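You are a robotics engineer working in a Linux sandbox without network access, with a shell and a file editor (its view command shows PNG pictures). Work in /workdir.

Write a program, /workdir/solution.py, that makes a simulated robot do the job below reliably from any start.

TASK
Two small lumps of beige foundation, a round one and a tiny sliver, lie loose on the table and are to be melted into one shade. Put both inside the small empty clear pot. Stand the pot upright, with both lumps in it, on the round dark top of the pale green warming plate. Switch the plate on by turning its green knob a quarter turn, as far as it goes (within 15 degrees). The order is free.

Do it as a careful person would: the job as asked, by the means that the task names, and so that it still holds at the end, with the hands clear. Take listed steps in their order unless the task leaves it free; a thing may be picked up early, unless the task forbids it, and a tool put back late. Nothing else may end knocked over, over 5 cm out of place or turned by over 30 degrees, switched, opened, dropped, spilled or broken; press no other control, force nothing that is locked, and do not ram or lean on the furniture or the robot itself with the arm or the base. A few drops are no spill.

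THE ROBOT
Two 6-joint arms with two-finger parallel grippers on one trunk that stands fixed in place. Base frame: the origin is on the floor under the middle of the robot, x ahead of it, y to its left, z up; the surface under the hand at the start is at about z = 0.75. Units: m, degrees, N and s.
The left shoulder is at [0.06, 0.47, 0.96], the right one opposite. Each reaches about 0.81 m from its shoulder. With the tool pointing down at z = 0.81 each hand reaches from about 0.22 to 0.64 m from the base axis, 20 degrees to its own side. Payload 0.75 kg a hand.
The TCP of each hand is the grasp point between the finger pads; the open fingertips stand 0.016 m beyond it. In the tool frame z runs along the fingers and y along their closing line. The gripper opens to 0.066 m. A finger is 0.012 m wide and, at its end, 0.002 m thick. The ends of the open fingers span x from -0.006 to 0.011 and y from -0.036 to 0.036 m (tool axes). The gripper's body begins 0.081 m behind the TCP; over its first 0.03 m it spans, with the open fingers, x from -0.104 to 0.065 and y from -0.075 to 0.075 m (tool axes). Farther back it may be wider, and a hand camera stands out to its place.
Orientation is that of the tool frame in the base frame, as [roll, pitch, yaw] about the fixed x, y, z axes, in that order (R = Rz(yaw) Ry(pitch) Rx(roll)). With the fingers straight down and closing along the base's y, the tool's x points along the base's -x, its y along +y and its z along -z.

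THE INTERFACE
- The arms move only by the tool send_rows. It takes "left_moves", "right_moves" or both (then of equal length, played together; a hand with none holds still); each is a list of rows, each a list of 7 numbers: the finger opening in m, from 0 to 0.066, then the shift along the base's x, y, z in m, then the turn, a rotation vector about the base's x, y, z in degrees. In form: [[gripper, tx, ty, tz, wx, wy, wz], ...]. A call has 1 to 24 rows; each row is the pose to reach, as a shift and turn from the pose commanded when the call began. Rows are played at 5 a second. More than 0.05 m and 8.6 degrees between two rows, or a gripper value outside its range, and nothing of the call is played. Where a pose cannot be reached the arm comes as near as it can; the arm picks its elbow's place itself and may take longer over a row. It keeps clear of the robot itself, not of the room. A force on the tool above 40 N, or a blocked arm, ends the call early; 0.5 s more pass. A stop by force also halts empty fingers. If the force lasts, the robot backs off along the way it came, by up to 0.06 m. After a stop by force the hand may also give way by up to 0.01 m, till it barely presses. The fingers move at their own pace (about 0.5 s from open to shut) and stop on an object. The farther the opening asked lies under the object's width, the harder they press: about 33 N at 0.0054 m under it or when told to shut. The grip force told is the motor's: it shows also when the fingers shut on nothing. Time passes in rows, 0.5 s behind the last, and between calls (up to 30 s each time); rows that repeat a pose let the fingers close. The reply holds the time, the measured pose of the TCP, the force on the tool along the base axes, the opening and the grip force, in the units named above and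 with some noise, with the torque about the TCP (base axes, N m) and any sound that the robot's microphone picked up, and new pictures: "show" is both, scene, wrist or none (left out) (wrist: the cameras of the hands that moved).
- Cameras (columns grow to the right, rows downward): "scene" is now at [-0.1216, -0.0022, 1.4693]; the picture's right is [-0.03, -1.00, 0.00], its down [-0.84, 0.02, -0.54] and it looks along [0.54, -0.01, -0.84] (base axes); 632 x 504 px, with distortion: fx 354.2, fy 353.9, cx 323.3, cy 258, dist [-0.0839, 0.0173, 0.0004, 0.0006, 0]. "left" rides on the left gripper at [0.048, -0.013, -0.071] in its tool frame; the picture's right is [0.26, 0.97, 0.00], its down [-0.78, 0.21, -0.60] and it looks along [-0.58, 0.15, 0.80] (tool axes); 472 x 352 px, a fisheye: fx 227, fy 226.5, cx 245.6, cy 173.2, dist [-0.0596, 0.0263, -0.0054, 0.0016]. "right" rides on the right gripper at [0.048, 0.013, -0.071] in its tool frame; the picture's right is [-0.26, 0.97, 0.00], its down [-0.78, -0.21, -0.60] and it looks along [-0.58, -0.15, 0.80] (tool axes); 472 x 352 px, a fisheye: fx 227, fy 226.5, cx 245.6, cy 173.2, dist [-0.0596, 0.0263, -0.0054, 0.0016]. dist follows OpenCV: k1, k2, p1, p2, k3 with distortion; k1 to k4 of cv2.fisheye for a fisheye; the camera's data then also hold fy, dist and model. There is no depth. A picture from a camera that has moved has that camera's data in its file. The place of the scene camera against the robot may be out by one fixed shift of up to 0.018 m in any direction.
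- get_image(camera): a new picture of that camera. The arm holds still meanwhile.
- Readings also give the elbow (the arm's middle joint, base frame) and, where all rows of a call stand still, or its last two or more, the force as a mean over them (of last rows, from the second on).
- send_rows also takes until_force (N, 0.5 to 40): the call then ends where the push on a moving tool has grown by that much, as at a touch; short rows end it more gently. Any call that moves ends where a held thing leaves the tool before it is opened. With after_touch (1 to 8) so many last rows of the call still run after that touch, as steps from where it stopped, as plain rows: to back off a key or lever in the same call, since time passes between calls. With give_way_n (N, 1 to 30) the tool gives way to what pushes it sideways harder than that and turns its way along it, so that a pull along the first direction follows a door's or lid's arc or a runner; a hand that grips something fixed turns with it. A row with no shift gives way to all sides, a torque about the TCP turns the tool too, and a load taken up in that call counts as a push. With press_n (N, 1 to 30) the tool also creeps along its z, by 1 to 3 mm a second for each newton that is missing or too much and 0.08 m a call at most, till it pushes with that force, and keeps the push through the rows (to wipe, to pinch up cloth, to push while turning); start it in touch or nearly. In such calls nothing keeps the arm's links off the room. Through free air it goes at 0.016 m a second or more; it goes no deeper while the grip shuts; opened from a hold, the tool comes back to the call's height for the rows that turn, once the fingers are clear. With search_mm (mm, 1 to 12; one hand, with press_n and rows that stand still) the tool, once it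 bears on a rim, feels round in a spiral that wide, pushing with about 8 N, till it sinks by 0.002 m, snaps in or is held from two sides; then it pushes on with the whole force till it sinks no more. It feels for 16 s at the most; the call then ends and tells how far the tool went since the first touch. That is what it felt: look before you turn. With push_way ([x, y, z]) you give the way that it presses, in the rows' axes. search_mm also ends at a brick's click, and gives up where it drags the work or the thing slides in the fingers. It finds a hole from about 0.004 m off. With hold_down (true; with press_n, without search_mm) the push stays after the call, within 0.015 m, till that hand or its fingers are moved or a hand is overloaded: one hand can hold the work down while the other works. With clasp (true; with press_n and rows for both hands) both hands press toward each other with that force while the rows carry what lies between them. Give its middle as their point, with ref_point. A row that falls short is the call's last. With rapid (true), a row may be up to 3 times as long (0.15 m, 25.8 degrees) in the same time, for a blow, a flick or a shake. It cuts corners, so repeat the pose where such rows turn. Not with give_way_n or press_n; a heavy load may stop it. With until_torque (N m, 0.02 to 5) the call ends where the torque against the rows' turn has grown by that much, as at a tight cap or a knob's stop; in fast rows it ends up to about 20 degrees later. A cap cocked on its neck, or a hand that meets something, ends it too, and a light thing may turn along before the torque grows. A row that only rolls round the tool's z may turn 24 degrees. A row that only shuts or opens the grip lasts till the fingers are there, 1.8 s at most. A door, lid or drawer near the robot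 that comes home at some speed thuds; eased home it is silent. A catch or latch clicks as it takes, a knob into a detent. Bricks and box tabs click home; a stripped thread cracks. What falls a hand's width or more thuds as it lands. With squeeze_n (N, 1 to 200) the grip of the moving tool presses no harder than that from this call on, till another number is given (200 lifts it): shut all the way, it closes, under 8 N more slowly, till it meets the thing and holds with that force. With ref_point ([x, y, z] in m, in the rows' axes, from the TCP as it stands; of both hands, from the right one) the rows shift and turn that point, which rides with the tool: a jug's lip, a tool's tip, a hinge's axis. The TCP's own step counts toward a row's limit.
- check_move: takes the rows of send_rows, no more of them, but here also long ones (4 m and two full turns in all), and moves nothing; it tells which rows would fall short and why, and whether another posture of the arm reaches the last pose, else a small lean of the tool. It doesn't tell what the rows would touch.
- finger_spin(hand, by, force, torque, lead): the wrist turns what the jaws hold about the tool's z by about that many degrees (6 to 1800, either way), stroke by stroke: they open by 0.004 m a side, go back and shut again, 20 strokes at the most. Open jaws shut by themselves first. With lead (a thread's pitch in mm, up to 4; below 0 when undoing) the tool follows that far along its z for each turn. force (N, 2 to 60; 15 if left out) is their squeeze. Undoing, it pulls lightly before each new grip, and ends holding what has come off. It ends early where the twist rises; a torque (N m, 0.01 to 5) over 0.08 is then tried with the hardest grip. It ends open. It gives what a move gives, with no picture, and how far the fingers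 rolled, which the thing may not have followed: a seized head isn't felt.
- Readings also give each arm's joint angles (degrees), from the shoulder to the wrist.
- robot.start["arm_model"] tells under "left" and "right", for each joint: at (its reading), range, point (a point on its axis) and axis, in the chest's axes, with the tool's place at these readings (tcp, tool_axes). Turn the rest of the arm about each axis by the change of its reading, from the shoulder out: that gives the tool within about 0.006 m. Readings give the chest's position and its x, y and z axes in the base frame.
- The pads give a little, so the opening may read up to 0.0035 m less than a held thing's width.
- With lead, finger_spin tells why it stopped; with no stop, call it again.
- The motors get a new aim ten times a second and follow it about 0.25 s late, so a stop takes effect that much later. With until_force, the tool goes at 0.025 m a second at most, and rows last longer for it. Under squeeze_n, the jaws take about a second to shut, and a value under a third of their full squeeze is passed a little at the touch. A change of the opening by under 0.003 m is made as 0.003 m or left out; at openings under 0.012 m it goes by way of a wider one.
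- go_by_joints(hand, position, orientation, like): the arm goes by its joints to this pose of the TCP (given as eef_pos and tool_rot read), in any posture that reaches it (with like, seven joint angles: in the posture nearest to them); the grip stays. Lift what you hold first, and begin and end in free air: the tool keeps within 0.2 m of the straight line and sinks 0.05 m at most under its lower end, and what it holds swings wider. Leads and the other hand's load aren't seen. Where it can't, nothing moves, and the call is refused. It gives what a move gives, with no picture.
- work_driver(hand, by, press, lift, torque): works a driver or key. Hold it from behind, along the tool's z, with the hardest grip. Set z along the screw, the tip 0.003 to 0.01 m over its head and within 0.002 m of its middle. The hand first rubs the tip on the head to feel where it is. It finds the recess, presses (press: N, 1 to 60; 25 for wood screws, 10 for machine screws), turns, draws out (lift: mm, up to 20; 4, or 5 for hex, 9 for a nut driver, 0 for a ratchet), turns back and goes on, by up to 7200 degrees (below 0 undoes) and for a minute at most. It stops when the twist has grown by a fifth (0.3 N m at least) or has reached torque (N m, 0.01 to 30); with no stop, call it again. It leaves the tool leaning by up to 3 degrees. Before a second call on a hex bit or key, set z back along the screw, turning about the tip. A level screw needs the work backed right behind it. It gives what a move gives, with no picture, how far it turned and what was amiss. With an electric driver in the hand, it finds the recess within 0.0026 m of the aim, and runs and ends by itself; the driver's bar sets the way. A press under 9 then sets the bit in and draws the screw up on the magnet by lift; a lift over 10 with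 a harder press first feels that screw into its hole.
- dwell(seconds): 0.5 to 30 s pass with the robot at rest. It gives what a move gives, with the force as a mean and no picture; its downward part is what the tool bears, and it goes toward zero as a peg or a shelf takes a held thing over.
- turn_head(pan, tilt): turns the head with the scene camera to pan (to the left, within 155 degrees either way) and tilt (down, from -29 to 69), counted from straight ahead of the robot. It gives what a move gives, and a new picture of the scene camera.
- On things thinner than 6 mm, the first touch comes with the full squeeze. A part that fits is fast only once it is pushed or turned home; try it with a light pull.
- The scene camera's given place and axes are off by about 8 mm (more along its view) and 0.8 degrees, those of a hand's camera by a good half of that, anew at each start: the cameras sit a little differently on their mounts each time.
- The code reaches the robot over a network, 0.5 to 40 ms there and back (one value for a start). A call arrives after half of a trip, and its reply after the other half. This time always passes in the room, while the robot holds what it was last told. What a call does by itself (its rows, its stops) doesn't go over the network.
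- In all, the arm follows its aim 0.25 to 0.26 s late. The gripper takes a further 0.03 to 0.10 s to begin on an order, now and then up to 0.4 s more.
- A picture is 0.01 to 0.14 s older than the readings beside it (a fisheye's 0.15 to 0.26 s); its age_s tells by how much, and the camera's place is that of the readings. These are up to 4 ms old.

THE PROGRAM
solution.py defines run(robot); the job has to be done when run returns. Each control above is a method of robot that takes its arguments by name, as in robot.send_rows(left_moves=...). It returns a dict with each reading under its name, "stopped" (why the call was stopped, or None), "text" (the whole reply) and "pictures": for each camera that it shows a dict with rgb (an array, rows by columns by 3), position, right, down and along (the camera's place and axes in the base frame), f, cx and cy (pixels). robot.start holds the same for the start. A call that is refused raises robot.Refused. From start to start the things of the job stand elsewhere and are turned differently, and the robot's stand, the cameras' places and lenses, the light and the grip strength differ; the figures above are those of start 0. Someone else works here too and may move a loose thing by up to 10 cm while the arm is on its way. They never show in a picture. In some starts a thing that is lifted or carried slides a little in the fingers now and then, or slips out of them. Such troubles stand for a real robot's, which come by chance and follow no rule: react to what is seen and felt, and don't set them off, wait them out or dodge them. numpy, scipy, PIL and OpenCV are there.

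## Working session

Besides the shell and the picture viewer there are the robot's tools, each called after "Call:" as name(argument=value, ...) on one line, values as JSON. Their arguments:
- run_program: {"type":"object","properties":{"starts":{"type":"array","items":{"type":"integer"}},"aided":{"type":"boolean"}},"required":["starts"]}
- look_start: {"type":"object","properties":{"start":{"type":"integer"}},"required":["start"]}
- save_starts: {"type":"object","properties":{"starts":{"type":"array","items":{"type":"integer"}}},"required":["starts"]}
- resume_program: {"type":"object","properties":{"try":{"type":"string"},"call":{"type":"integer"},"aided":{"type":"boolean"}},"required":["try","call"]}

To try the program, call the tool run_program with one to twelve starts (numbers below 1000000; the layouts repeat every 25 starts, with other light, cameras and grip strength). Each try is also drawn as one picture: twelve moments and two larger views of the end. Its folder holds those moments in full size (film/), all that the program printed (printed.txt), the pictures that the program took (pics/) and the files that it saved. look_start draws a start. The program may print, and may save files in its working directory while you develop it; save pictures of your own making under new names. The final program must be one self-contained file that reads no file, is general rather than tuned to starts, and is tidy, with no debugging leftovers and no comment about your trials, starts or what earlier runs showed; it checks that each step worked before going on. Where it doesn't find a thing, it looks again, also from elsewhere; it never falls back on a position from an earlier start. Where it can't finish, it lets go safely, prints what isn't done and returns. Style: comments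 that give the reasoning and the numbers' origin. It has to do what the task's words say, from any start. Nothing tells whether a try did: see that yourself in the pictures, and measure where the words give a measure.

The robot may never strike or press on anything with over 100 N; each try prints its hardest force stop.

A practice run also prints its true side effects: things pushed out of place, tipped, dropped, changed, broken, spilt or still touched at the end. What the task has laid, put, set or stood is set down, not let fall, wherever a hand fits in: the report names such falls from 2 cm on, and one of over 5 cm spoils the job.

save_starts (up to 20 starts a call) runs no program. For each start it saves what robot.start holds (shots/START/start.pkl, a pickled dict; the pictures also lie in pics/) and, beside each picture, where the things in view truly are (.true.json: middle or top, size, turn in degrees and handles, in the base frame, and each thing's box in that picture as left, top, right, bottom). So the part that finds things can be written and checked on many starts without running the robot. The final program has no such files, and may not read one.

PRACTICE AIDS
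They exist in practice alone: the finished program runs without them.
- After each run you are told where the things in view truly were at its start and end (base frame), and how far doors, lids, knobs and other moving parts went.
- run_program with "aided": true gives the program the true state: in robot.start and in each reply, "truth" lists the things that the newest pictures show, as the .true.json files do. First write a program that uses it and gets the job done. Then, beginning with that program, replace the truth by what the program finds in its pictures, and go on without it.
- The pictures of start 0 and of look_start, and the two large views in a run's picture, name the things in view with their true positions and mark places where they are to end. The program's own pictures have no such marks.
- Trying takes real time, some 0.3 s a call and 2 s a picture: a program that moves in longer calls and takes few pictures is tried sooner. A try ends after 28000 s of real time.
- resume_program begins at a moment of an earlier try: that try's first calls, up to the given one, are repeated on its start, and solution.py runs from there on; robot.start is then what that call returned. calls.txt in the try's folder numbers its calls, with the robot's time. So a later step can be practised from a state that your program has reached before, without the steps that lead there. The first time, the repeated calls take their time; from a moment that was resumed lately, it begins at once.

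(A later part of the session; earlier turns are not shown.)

```bash
cd /workdir; ls; ls src dev; wc -l src/*.py; cat src/p1.py
```

```text
__pycache__
build.sh
dev
pics
runs
shots
solution.py
src
src_old1
src_old2
src_old3
start0
dev:
a1.py
a2.py
a3.py
a4.py
a5.py
a6.py
a7.py
a8.py
alt1.py
alt2.py
arm1.py
calls.py
cm.py
cv.py
ds.py
e1.py
e10.py
e2.py
e3.py
e4.py
e5.py
e6.py
e7.py
e8.py
e9.py
kin.py
last.py
lay.py
lv.py
m0.png
m1.png
m2.png
m3.png
m4.png
mkpots.py
mont.py
obs.pkl
pots.pkl
slv.sh
sum.py
tab.py
tr.py
v.png
v1.py
v2.py
v3.py
v4.py
v5.py
v6.py
vis0.py
x1.py
x2.py
x3.py
x4.py
xlib.py

src:
dbg.py
exp.py
p1.py
p2.py
p3.py
t1.py
x1.py
x2.py
x3.py
   33 src/dbg.py
   12 src/exp.py
  326 src/p1.py
  231 src/p2.py
  625 src/p3.py
   89 src/t1.py
   18 src/x1.py
   16 src/x2.py
    7 src/x3.py
 1357 total
import contextlib

import cv2
import numpy as np
from scipy import ndimage, optimize
from scipy.spatial.transform import Rotation

DEG = np.pi / 180
UP = np.array([0.0, 0.0, 1.0])
TABLE = 0.75
OPEN = 0.066
TIP = np.array([0.004, 0.0, 0.016])
POT_R, POT_H = 0.0155, 0.017
DISC_R, DISC_Z = 0.045, TABLE + 0.024
KNOB_R, KNOB_H, KNOB_Z = 0.0103, 0.014, TABLE + 0.022
KNOB_TO_DISC = 0.072


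class Setback(Exception):
    """A step did not work out; the message says what was seen or felt."""


class NotFound(Setback):
    """A search for a thing came up empty."""


def rot_y(a):
    c, s = np.cos(a), np.sin(a)
    return np.array([[c, 0, s], [0, 1, 0], [-s, 0, c]])


def rot_z(a):
    c, s = np.cos(a), np.sin(a)
    return np.array([[c, -s, 0], [s, c, 0], [0, 0, 1]])


def heading(v):
    return np.arctan2(v[1], v[0]) / DEG


def along(degrees):
    return np.array([np.cos(degrees * DEG), np.sin(degrees * DEG), 0.0])


def wrap(degrees, period=360):
    return (degrees + period / 2) % period - period / 2


def apart(a, b):
    return np.hypot(a[0] - b[0], a[1] - b[1])


def at_height(p, z):
    return np.array([p[0], p[1], z])


def crossing(lines):
    """The point nearest to some lines, each given by two points."""
    across = [np.eye(3) - np.outer(b - a, b - a) / np.sum((b - a) ** 2) for a, b in lines]
    return np.linalg.solve(sum(across), sum(m @ a for m, (a, _) in zip(across, lines)))


class View:
    """One picture, with the place and the lens of the camera that took it."""

    def __init__(self, picture):
        self.rgb = np.asarray(picture["rgb"]).astype(np.float32)
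        self.grey = self.rgb.mean(2)
        self.place = np.array(picture["position"], float)
        axes = np.array([picture["right"], picture["down"], picture["along"]], float).T
        self.axes = Rotation.from_matrix(axes).as_matrix()
        self.focal = np.array([picture["f"], picture.get("fy", picture["f"])])
        self.centre = np.array([picture["cx"], picture["cy"]])
        self.dist = np.array(picture.get("dist", np.zeros(5)), float)
        self.fisheye = picture.get("model") == "fisheye"

    def project(self, points):
        v, k = (np.asarray(points) - self.place) @ self.axes, self.dist
        if self.fisheye:
            r = np.hypot(v[..., 0], v[..., 1]) + 1e-12
            t = np.arctan2(r, v[..., 2])
            u = v[..., :2] * (t * np.polyval([*k[3::-1], 1], t * t) / r)[..., None]
        else:
            x, y = v[..., 0] / v[..., 2], v[..., 1] / v[..., 2]
            r2 = x * x + y * y
            g = np.polyval([k[4], k[1], k[0], 1], r2)
            u = np.stack([x * g + 2 * k[2] * x * y + k[3] * (r2 + 2 * x * x),
                          y * g + 2 * k[3] * x * y + k[2] * (r2 + 2 * y * y)], -1)
        return u * self.focal + self.centre

    def rays(self, pixels):
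        pixels = np.asarray(pixels, float)
        undistort = cv2.fisheye.undistortPoints if self.fisheye else cv2.undistortPoints
        u = ((pixels - self.centre) / self.focal).reshape(-1, 1, 2)
        v = np.c_[undistort(u, np.eye(3), self.dist).reshape(-1, 2), np.ones(len(u))]
        v /= np.linalg.norm(v, axis=1, keepdims=True)
        return (v @ self.axes.T).reshape(pixels.shape[:-1] + (3,))

    def on_level(self, pixels, z):
        d = self.rays(pixels)
        return self.place + d * ((z - self.place[2]) / np.minimum(d[..., 2], -0.02))[..., None]

    def pixels_per_mm(self, point):
        return self.focal[0] / np.linalg.norm(point - self.place) / 1000


def sample(image, pixels):
    return ndimage.map_coordinates(image, [pixels[..., 1], pixels[..., 0]], order=1, mode="nearest")


class Arm:
    def __init__(self, robot, side):
        self.robot, self.side, self.reply = robot, side, robot.start
        model = robot.start["arm_model"][side]
        points = np.vstack([np.array(model["point"])[[1, 3, 5]], model["tcp"]])
        self.shoulder = points[0] + robot.start["chest position"]
        self.upper, self.fore, self.hand = np.linalg.norm(np.diff(points, axis=0), axis=1)
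        self.offsets = np.zeros(6)      # true joint angles less the read ones
        self.lift = 0.0                 # true height less the computed one
        self.camera_shift = np.zeros(3)  # true less given place of the camera, tool axes
        self.lag_error = np.zeros((2, 6))  # learnt, for joints turning forth and back
        self.gap = OPEN
        self.command = self.aim = None

    # Kinematics.

    def forward(self, q):
        upper = rot_z(q[0]) @ rot_y(q[1])
        fore = upper @ rot_y(q[2])
        tool = fore @ rot_z(q[3]) @ rot_y(q[4]) @ rot_z(q[5])
        links = self.upper * upper[:, 2] + self.fore * fore[:, 2] + self.hand * tool[:, 2]
        return self.shoulder + links, tool

    def inverse(self, tcp, tool):
        wrist = tcp - self.hand * tool[:, 2] - self.shoulder
        cos = (wrist @ wrist - self.upper ** 2 - self.fore ** 2) / (2 * self.upper * self.fore)
        elbow = np.arccos(np.clip(cos, -1, 1))
        waist = np.arctan2(wrist[1], wrist[0])
        lean = (np.arctan2(np.hypot(*wrist[:2]), wrist[2])
                - np.arctan2(self.fore * np.sin(elbow), self.upper + self.fore * np.cos(elbow)))
        rest = (rot_z(waist) @ rot_y(lean + elbow)).T @ tool
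        twist = wrap(np.arctan2(rest[1, 2], rest[0, 2]), np.pi)
        rest = rot_z(-twist) @ rest
        return np.array([waist, lean, elbow, twist,
                         np.arctan2(rest[0, 2], rest[2, 2]), np.arctan2(rest[1, 0], rest[1, 1])])

    def bearing(self, point):
        return heading(point[:2] - self.shoulder[:2])

    def axes(self, aim):
        return (rot_z((self.bearing(aim) + aim[3]) * DEG) @ rot_y((aim[4] - 90) * DEG)
                @ np.diag([-1.0, 1.0, -1.0]))

    def joints(self, aim):
        tool = self.axes(aim)
        return self.inverse(aim[:3] - tool @ TIP - self.lift * UP, tool) - self.offsets

    def steepest(self, point, turn=0, elbow=48):
        dips = np.arange(90, 24, -1.0)
        bends = np.array([self.joints(np.r_[point, turn, d])[2] / DEG for d in dips])
        return float(np.interp(elbow, np.maximum.accumulate(bends), dips))

    # Readings.

    def read(self, name):
        return np.array(self.reply[f"{self.side}_{name}"])

    def read_pose(self):
        return self.read("eef_pos"), Rotation.from_euler("xyz", self.read("tool_rot") * DEG).as_matrix()

    def read_joints(self):
        s = -1 if self.side == "left" else 1
        q = self.read("joint angles")[[0, 1, 3, 4, 5, 6]] * [s, 1, 1, s, 1, s] + [0, 11.23, -11.23, 0, 0, 0]
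        if q[2] > 45:
            q[:3] = self.inverse(*self.read_pose())[:3] / DEG
        return q * DEG

    def corrected(self, q, tcp, tool):
        (p0, r0), (p1, r1) = self.forward(q), self.forward(q + self.offsets)
        return tcp + p1 - p0 + self.lift * UP, r1 @ r0.T @ tool

    def pose(self):
        tcp, tool = self.corrected(self.read_joints(), *self.read_pose())
        return tcp + tool @ TIP, tool

    def tip(self):
        return self.pose()[0]

    def look(self):
        view = View(self.robot.get_image(camera=self.side)["pictures"][self.side])
        view.readings = (self.read_joints(), *self.read_pose())
        _, tcp, tool = view.readings
        view.mount = (view.place - tcp) @ tool, tool.T @ view.axes
        return self.locate(view)

    def locate(self, view):
        view.tcp, view.tool = self.corrected(*view.readings)
        view.place = view.tcp + view.tool @ (view.mount[0] + self.camera_shift)
        view.axes = view.tool @ view.mount[1]
        return view

    # Motion.

    def anchor(self, command, **options):
        self.command = command
        tcp, tool = self.forward(command)
        self.reply = self.robot.go_by_joints(
            hand=self.side, position=tcp.tolist(),
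            orientation=Rotation.from_matrix(tool).as_euler("xyz", degrees=True).tolist(), **options)

    def park(self):
        self.aim = np.array([0.28, self.shoulder[1], 1.04, 0, 90])
        self.anchor(self.joints(self.aim))

    def lag(self, q, way=0):
        tcp, tool = self.forward(q)
        rising = 0.3 + 4.7 * apart(tcp - 0.15 * tool[:, 2], self.shoulder)
        forth, back = self.lag_error + DEG * np.array([
            [-0.15, 0.1 * rising, -0.1, -0.1, -0.15, -0.1],
            [0.15, rising, 0.25 + 0.7 * np.sin(q[1] + q[2]), 0.1, 0.4, 0.1]])
        rest = forth + (back - forth) * [0.5, 0.36, 0.46, 0.5, 0.5, 0.5]
        return rest + (np.where(way > 0, forth, back) - rest) * np.abs(way)

    def rows(self, commands):
        p0, r0 = self.forward(self.command)
        return {f"{self.side}_moves": [
            np.r_[self.gap, p - p0, Rotation.from_matrix(r @ r0.T).as_rotvec() / DEG].tolist()
            for p, r in map(self.forward, commands)]}

    def allows(self, aim):
        return "fall short" not in self.robot.check_move(**self.rows([self.joints(aim)]))["text"]

    def send(self, commands, **options):
        steps, q = [], self.command
        for c in commands:
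            (p0, r0), (p1, r1) = self.forward(q), self.forward(c)
            n = 1 + int(max(np.linalg.norm(p1 - p0) / 0.045,
                            Rotation.from_matrix(r1 @ r0.T).magnitude() / (8 * DEG)))
            steps += list(np.linspace(q, c, n + 1)[1:])
            q = c
        while steps:
            part, steps = steps[:24], steps[24:]
            self.reply = self.robot.send_rows(**self.rows(part), **options)
            self.command = part[-1]
            stop = self.reply["stopped"] or ("out of reach" if "out of reach" in self.reply["text"] else None)
            if stop:
                dbg('!!', stop, mm(self.opening()), self.read('grasp_force'), self.read('contact_force'))
                q = self.read_joints()
                self.anchor(q - self.lag(q), like=self.read("joint angles").tolist())
                if "left the tool" not in stop or self.gap == 0:
                    self.adopt()
                    raise Setback(f"a move ended early: {stop}")
                reached = np.argmin(np.abs(part - self.command).sum(1))
                steps = part[reached:] + steps

    def follow(self, path, free=True):
        way, last, commands = np.zeros(6), self.read_joints(), []
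        for q in path:
            moves = np.abs(q - last) > DEG * np.array([0.06, 0.06, 0.09, 0.25, 0.15, 0.25])
            way, last = np.where(moves, np.sign(q - last), way), np.where(moves, q, last)
            commands.append(q - self.lag(q, way))
        self.send(commands + [commands[-1]] * 2 + [path[-1] - self.lag(path[-1])])
        if free:
            miss = np.clip(self.read_joints() - path[-1], -0.4 * DEG, 0.4 * DEG)
            self.lag_error = np.clip(self.lag_error + 0.4 * miss * [way > 0, way < 0], -DEG, DEG)

    def move(self, point, turn=None, dip=None, elbow=None, step=0.03, fine=False, free=True):
        aim = np.r_[point, self.aim[3] if turn is None else turn, self.aim[4] if dip is None else dip]
        way = aim - self.aim
        n = 1 + int(max(np.linalg.norm(way[:3]) / step, np.abs(way[3:]).max() / 6))
        aims = [self.aim + way * share for share in (*np.arange(1, n) / n, 1 - 0.4 / n, 1 - 0.1 / n, 1)]
        if elbow:
            aims = [np.r_[a[:4], self.steepest(a[:3], a[3], elbow)] for a in aims]
        self.follow([self.joints(a) for a in aims], free)
        self.aim = aims[-1]
        for _ in range(4 * fine):
            miss = self.tip() - point
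            if np.hypot(*miss[:2]) < 0.0012 and abs(miss[2]) < 0.0007:
                break
            self.follow([self.joints(self.aim)], free)

    def grip(self, gap, squeeze=200):
        self.gap = gap
        self.send([self.command] * 3, squeeze_n=squeeze)
        return self.opening()

    def opening(self):
        return float(self.read("finger_gap"))

    def touch_down(self, depth=0.025):
        q = self.read_joints()
        lower = np.array([0, 1, 0, 0, 0, 0])
        heights = [self.tip()[2]]
        while len(heights) < 6 or heights[-5] - heights[-1] > 0.0015:
            if heights[0] - heights[-1] > depth:
                self.adopt()
                raise Setback("nothing was felt under the hand")
            q = q + lower * 0.0015 / apart(self.aim, self.shoulder)
            self.send([q - self.lag(q, lower)])
            heights.append(self.tip()[2])
        dbg('touch', mm(heights))
        q = self.read_joints()
        self.send([q - self.lag(q)])
        self.aim[2] = heights[-1]
        return heights[-1]

    def fold(self):
        q = self.read_joints()
        if q[2] < 46 * DEG:
            self.swing(1, q[1] - 0.7 * (50 * DEG - q[2]), [0, 0, -0.15 * DEG, 0, 0, 0])
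            self.swing(2, 50 * DEG, [0, 0.15 * DEG, 0, 0, 0, 0])
            self.adopt()

    def swing(self, joint, angle, bias):
        for _ in range(3):
            path = np.tile(self.read_joints(), (12, 1))
            path[:, joint] = np.linspace(path[0, joint], angle, 13)[1:]
            with contextlib.suppress(Setback):
                return self.follow(path + bias, free=False)
        raise Setback("the arm is held back")

    def adopt(self):
        tip, tool = self.pose()
        facing = heading(tool[:, 1]) - 90
        dip = np.arctan2(-tool[2, 2], tool[:, 2] @ along(facing)) / DEG
        self.aim = np.r_[tip, wrap(facing - self.bearing(tip)), dip]
```

```bash
cd /workdir; cat src/p2.py
```

```text
def blur(image, sigma):
    return cv2.GaussianBlur(image, (0, 0), sigma)


def circle(radius, z, count, facing=0.0, span=360.0):
    angles = (facing + span * ((np.arange(count) + 0.5) / count - 0.5)) * DEG
    return np.c_[radius * np.cos(angles), radius * np.sin(angles), np.full(count, z)]


def largest(mask):
    labels, _ = ndimage.label(mask)
    return labels == 1 + np.argmax(np.bincount(labels.ravel(), minlength=2)[1:])


def colours(view):
    bright = view.rgb[(view.grey > np.percentile(view.grey, 55)) & (view.rgb.max(2) < 250)]
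    rgb = blur(view.rgb, 0.7) / np.median(bright / bright.mean(1, keepdims=True), 0)
    red, green, blue = np.moveaxis(rgb / (rgb.sum(2, keepdims=True) + 30), 2, 0)
    return red - blue, green - 0.7 * red - 0.3 * blue


def finger_corner(view, corner):
    guess = view.project(view.tcp + view.tool @ corner)
    behind = corner + [0, np.sign(corner[1]) * 0.002, -0.01]
    outward = guess - view.project(view.tcp + view.tool @ behind)
    pixels = guess + np.mgrid[-30:30:0.25, -30:30:0.25].transpose(1, 2, 0)
    grey = sample(view.grey, pixels)
    finger = pixels[largest(grey < np.percentile(grey, [2, 75]).mean())]
    reach = finger @ outward / np.linalg.norm(outward)
    return finger[reach > reach.max() - 0.5].mean(0)


def find_lumps(view):
    warm = colours(view)[0]
    widest, least = (61, 0.05) if view.fisheye else (21, 0.016)
    warm -= cv2.morphologyEx(blur(warm, 2), cv2.MORPH_OPEN, np.ones((widest, widest)))
    white = np.percentile(view.grey, 80)
    labels, _ = ndimage.label(warm > least)
    lumps = []
    for n, (rows, cols) in enumerate(ndimage.find_objects(labels), 1):
        own = labels[rows, cols] == n
        if own.sum() < 3 or max(own.shape) > widest:
            continue
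        pixels = np.mgrid[cols.start - 8:cols.stop + 8:1 / 3, rows.start - 8:rows.stop + 8:1 / 3].transpose(1, 2, 0)
        level = np.percentile(warm[rows, cols][own], 75)
        inside = (sample(warm, pixels) > level / 2) & (sample(np.pad(own, 1) * 1.0, pixels + 1 - [cols.start, rows.start]) > 0)
        inside = ndimage.binary_fill_holes(inside)
        middle = pixels[inside].mean(0)
        place = view.on_level(middle, TABLE + 0.005)
        spread = np.linalg.eigvalsh(np.cov(view.rays(pixels[inside]).T))[1:] - (0.7 / view.focal[0]) ** 2
        size = 4 * np.sqrt(np.maximum(spread, 0)) * np.linalg.norm(place - view.place)
        distance = ndimage.distance_transform_edt(~inside) / 3
        around = sample(view.grey, pixels[(distance > 3) & (distance < 6)])
        ground = np.percentile(around, 70)
        clear = np.mean(around > 0.75 * ground)
        across = np.sqrt(size.prod())
        kind = "round" if across > 0.013 else "sliver"
        shade = np.percentile(sample(view.grey, pixels[inside]), 25) / ground
        if view.fisheye and (across < 0.004 or level < 0.085):
            continue
        if (across < 0.021 and size[1] < (0.032 if clear > 0.92 else 0.024) and clear > 0.6
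                and ground > 0.5 * white and shade < 0.9 and on_table(place)):
            lumps.append(dict(kind=kind, pixel=middle, size=size, pixels=pixels[inside], clear=clear, level=level, shade=shade,
                              place=view.on_level(middle, TABLE + (0.006 if kind == "round" else 0.003))))
    return lumps


def on_table(place):
    return 0.17 < place[0] < 0.85 and abs(place[1]) < 0.6


def best_fit(view, score, guess, radius, step):
    """Move guess across the line of sight, then freely, to where score is best."""
    frame = np.linalg.svd((guess - view.place)[None])[2]
    grid = guess + np.mgrid[-radius:radius:step, -radius:radius:step].reshape(2, -1).T @ frame[1:]
    guess = grid[np.argmax(score(grid[:, None]))]
    fit = optimize.minimize(lambda x: -score(guess + x @ frame), np.zeros(3), method="Nelder-Mead",
                            options=dict(initial_simplex=np.eye(4, 3, -1) * [4 * step, step, step], xatol=5e-5))
    return guess + fit.x @ frame, -fit.fun


def fit_cylinder(view, guess, radius, height, search):
    """Foot of a dark upright cylinder near guess, from its outline."""
    light = np.log(blur(view.grey, 1.0) + 20)
    slope = np.array(np.gradient(light)[::-1])
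    slope /= np.linalg.norm(slope, axis=0) + 0.06
    for _ in range(2):
        near = heading(view.place - guess)
        side = np.linspace(0, height, 2 + int(6 * height / radius))[1:-1, None] * UP
        model = np.vstack([circle(radius, 0, 24, near, 180), radius * along(near + 90) + side,
                           circle(radius, height, 24, near + 180, 180), radius * along(near - 90) + side[::-1]])
        outline = view.project(guess + model)
        normal = (np.roll(outline, 1, 0) - np.roll(outline, -1, 0)) @ [[0, -1], [1, 0]]
        normal /= np.linalg.norm(normal, axis=1, keepdims=True)

        def score(foot):
            pixels = view.project(foot + model)
            return (sample(slope[0], pixels) @ normal[:, 0] + sample(slope[1], pixels) @ normal[:, 1]) / len(model)

        step = 0.0015 / view.pixels_per_mm(guess)
        guess, quality = best_fit(view, score, guess, search, step)
        search = 2 * step
    return guess, quality


CELL = 0.002


def table_grid(x, y):
    return np.stack(np.broadcast_arrays(x[:, None], y, TABLE), -1)


GRID = table_grid(np.arange(0.18, 1.0, CELL), np.arange(-0.65, 0.65, CELL))


def from_above(view, image, points):
    """The picture's values at a grid of points; 0 where it does not reach."""
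    offset = points - view.place
    ahead = offset @ view.axes[:, 2] > 0.5 * np.linalg.norm(offset, axis=-1)
    pixels = np.full(points.shape[:2] + (2,), -9, np.float32)
    pixels[ahead] = view.project(points[ahead])
    return cv2.remap(image.astype(np.float32), pixels, None, cv2.INTER_LINEAR)


def on_ring(plan, cells):
    """For each cell of a plan, its values at 32 points on a circle of that many cells round it."""
    return np.array([np.roll(plan, np.round(p[:2]).astype(int), (0, 1)) for p in circle(cells, 0, 32)])


def peaks(plan, points, count):
    tops = (plan == ndimage.maximum_filter(plan, 21)) & (plan > 0)
    return sorted(zip(plan[tops], points[tops]), key=lambda top: -top[0])[:count]


def thin_lines(view, width):
    """How much darker than its surroundings each pixel is, for marks under width pixels wide."""
    grey = blur(view.grey, 0.7)
    size = max(int(width) | 1, 5)
    around = cv2.morphologyEx(grey, cv2.MORPH_CLOSE, cv2.getStructuringElement(cv2.MORPH_ELLIPSE, (size, size)))
    return np.sqrt(np.clip((around - grey) / (around + 20), 0, 0.2)) * (around > 70)


def bare_table(view):
    """Pixels that show the plain white top: bright, without colour and without edges."""
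    grey = blur(view.grey, 1.0)
    rough = cv2.morphologyEx(grey, cv2.MORPH_GRADIENT, np.ones((3, 3))) > 0.07 * grey
    return (grey > 0.55 * np.percentile(grey, 80)) & (np.abs(colours(view)[0]) < 0.025) & ~rough


def find_rims(view, grid, filled=False):
    points, step = grid + 0.014 * UP, grid[1, 0, 0] - grid[0, 0, 0]
    half = 0.0028 if view.fisheye else 0.0045
    rings = (0.0128 + np.array([-half, 0, half])) / step
    light = np.log(from_above(view, blur(view.grey, 0.9 if view.fisheye else 0.4), points) + 20)
    inner, rim, outer = (on_ring(light, ring) for ring in rings)
    beside = np.minimum(inner, outer)
    glassy = (beside > np.log(0.5 * np.percentile(view.grey, 80) + 20)) & (beside - rim < 0.6)
    votes = np.clip((beside - rim) / 0.05, -0.3, 1) * glassy
    if filled:
        beige = from_above(view, colours(view)[0], points) > 0.04
        votes[on_ring(beige, rings[0])] = 0.75
        votes[on_ring(beige, rings[2])] = -1
    return peaks(votes.mean(0), grid, 4)


def find_plate(view):
    points = GRID + (DISC_Z - TABLE) * UP
    light = from_above(view, np.log(view.grey + 20), points)
    edge = np.percentile(on_ring(light, (DISC_R + 0.006) / CELL) - on_ring(light, (DISC_R - 0.005) / CELL), 25, axis=0)
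    green = blur(colours(view)[1], 1.3)
    best, found = 0.0015, None
    for contrast, disc in peaks(edge, points, 8):
        knobs = disc + circle(KNOB_TO_DISC, KNOB_Z - DISC_Z, 90)
        greens = sample(green, view.project(knobs + KNOB_H / 2 * UP))
        score = min(contrast, 0.2) * greens.max()
        if score > best and greens.max() > 0.013:
            best, found = score, (disc, knobs[np.argmax(greens)])
    return found


def pointer_heading(view, knob):
    """Where the white line on the knob's top points."""
    angles = np.arange(0, 360, 2.0)
    out, side = np.array([along(a) for a in angles]), np.array([along(a + 90) for a in angles])
    line = knob + KNOB_H * UP + np.linspace(0.002, 0.009, 12)[:, None, None] * out
    grey = np.array([sample(view.grey, view.project(line + shift * side))
                     for shift in np.linspace(-0.003, 0.003, 25)])
    ridge = grey[8:-8] - np.maximum(grey[:-16], grey[16:])
    score = np.sqrt(np.clip(ridge, 0, None)).mean(1).max(0)
    return angles[np.argmax(ndimage.gaussian_filter1d(score, 3, mode="wrap"))]


def beige_at(view, place, radius):
    """Area and middle of what is beige within radius of the line of sight to place."""
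    frame = np.linalg.svd((place - view.place)[None])[2][1:]
    grid = np.mgrid[-radius:radius:0.0005, -radius:radius:0.0005].reshape(2, -1).T
    pixels = view.project(place + grid[np.hypot(*grid.T) < radius] @ frame)
    pixels = pixels[sample(colours(view)[0], pixels) > 0.06]
    return len(pixels) * 0.25, view.on_level(pixels, place[2]) if len(pixels) else None


def open_table(view):
    """For each cell of GRID, the share of bare table top within some 45 mm of it."""
    bare = from_above(view, bare_table(view), GRID) > 0.5
    return largest(ndimage.binary_opening(bare, iterations=3))


def cell(place):
    return tuple(np.clip(np.round((place - GRID[0, 0])[:2] / CELL).astype(int), 0, np.array(GRID.shape[:2]) - 1))


def pot_model(view, foot):
    to_camera = view.place - foot
    near, slant = heading(to_camera), np.hypot(*to_camera[:2]) / np.linalg.norm(to_camera)
    parts = [(circle(0.0127, 0.0155, 40), 1.0), (circle(0.0129, 0.013, 40), 0.6),
             (circle(0.0145, 0.0005, 20, near, 140), 2.5 * slant ** 2),
             (circle(0.020, 0.018, 20, near + 180, 200), -1.0), (circle(0.020, -0.002, 20, near, 200), -1.0)]
    weights = np.concatenate([np.full(len(points), weight) for points, weight in parts])
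    return np.vstack([points for points, _ in parts]), weights / weights[weights > 0].sum()


def fit_pot(view, guess):
    scale = view.pixels_per_mm(guess)
    lines = blur(thin_lines(view, 5 * scale), 0.5 * scale)
    for radius in (0.005, 0.002):
        model, weights = pot_model(view, guess)
        guess, _ = best_fit(view, lambda foot: sample(lines, view.project(foot + model)) @ weights,
                            guess, radius, 0.001)
    return at_height(view.on_level(view.project(guess + 0.014 * UP), TABLE + 0.014), TABLE)
```

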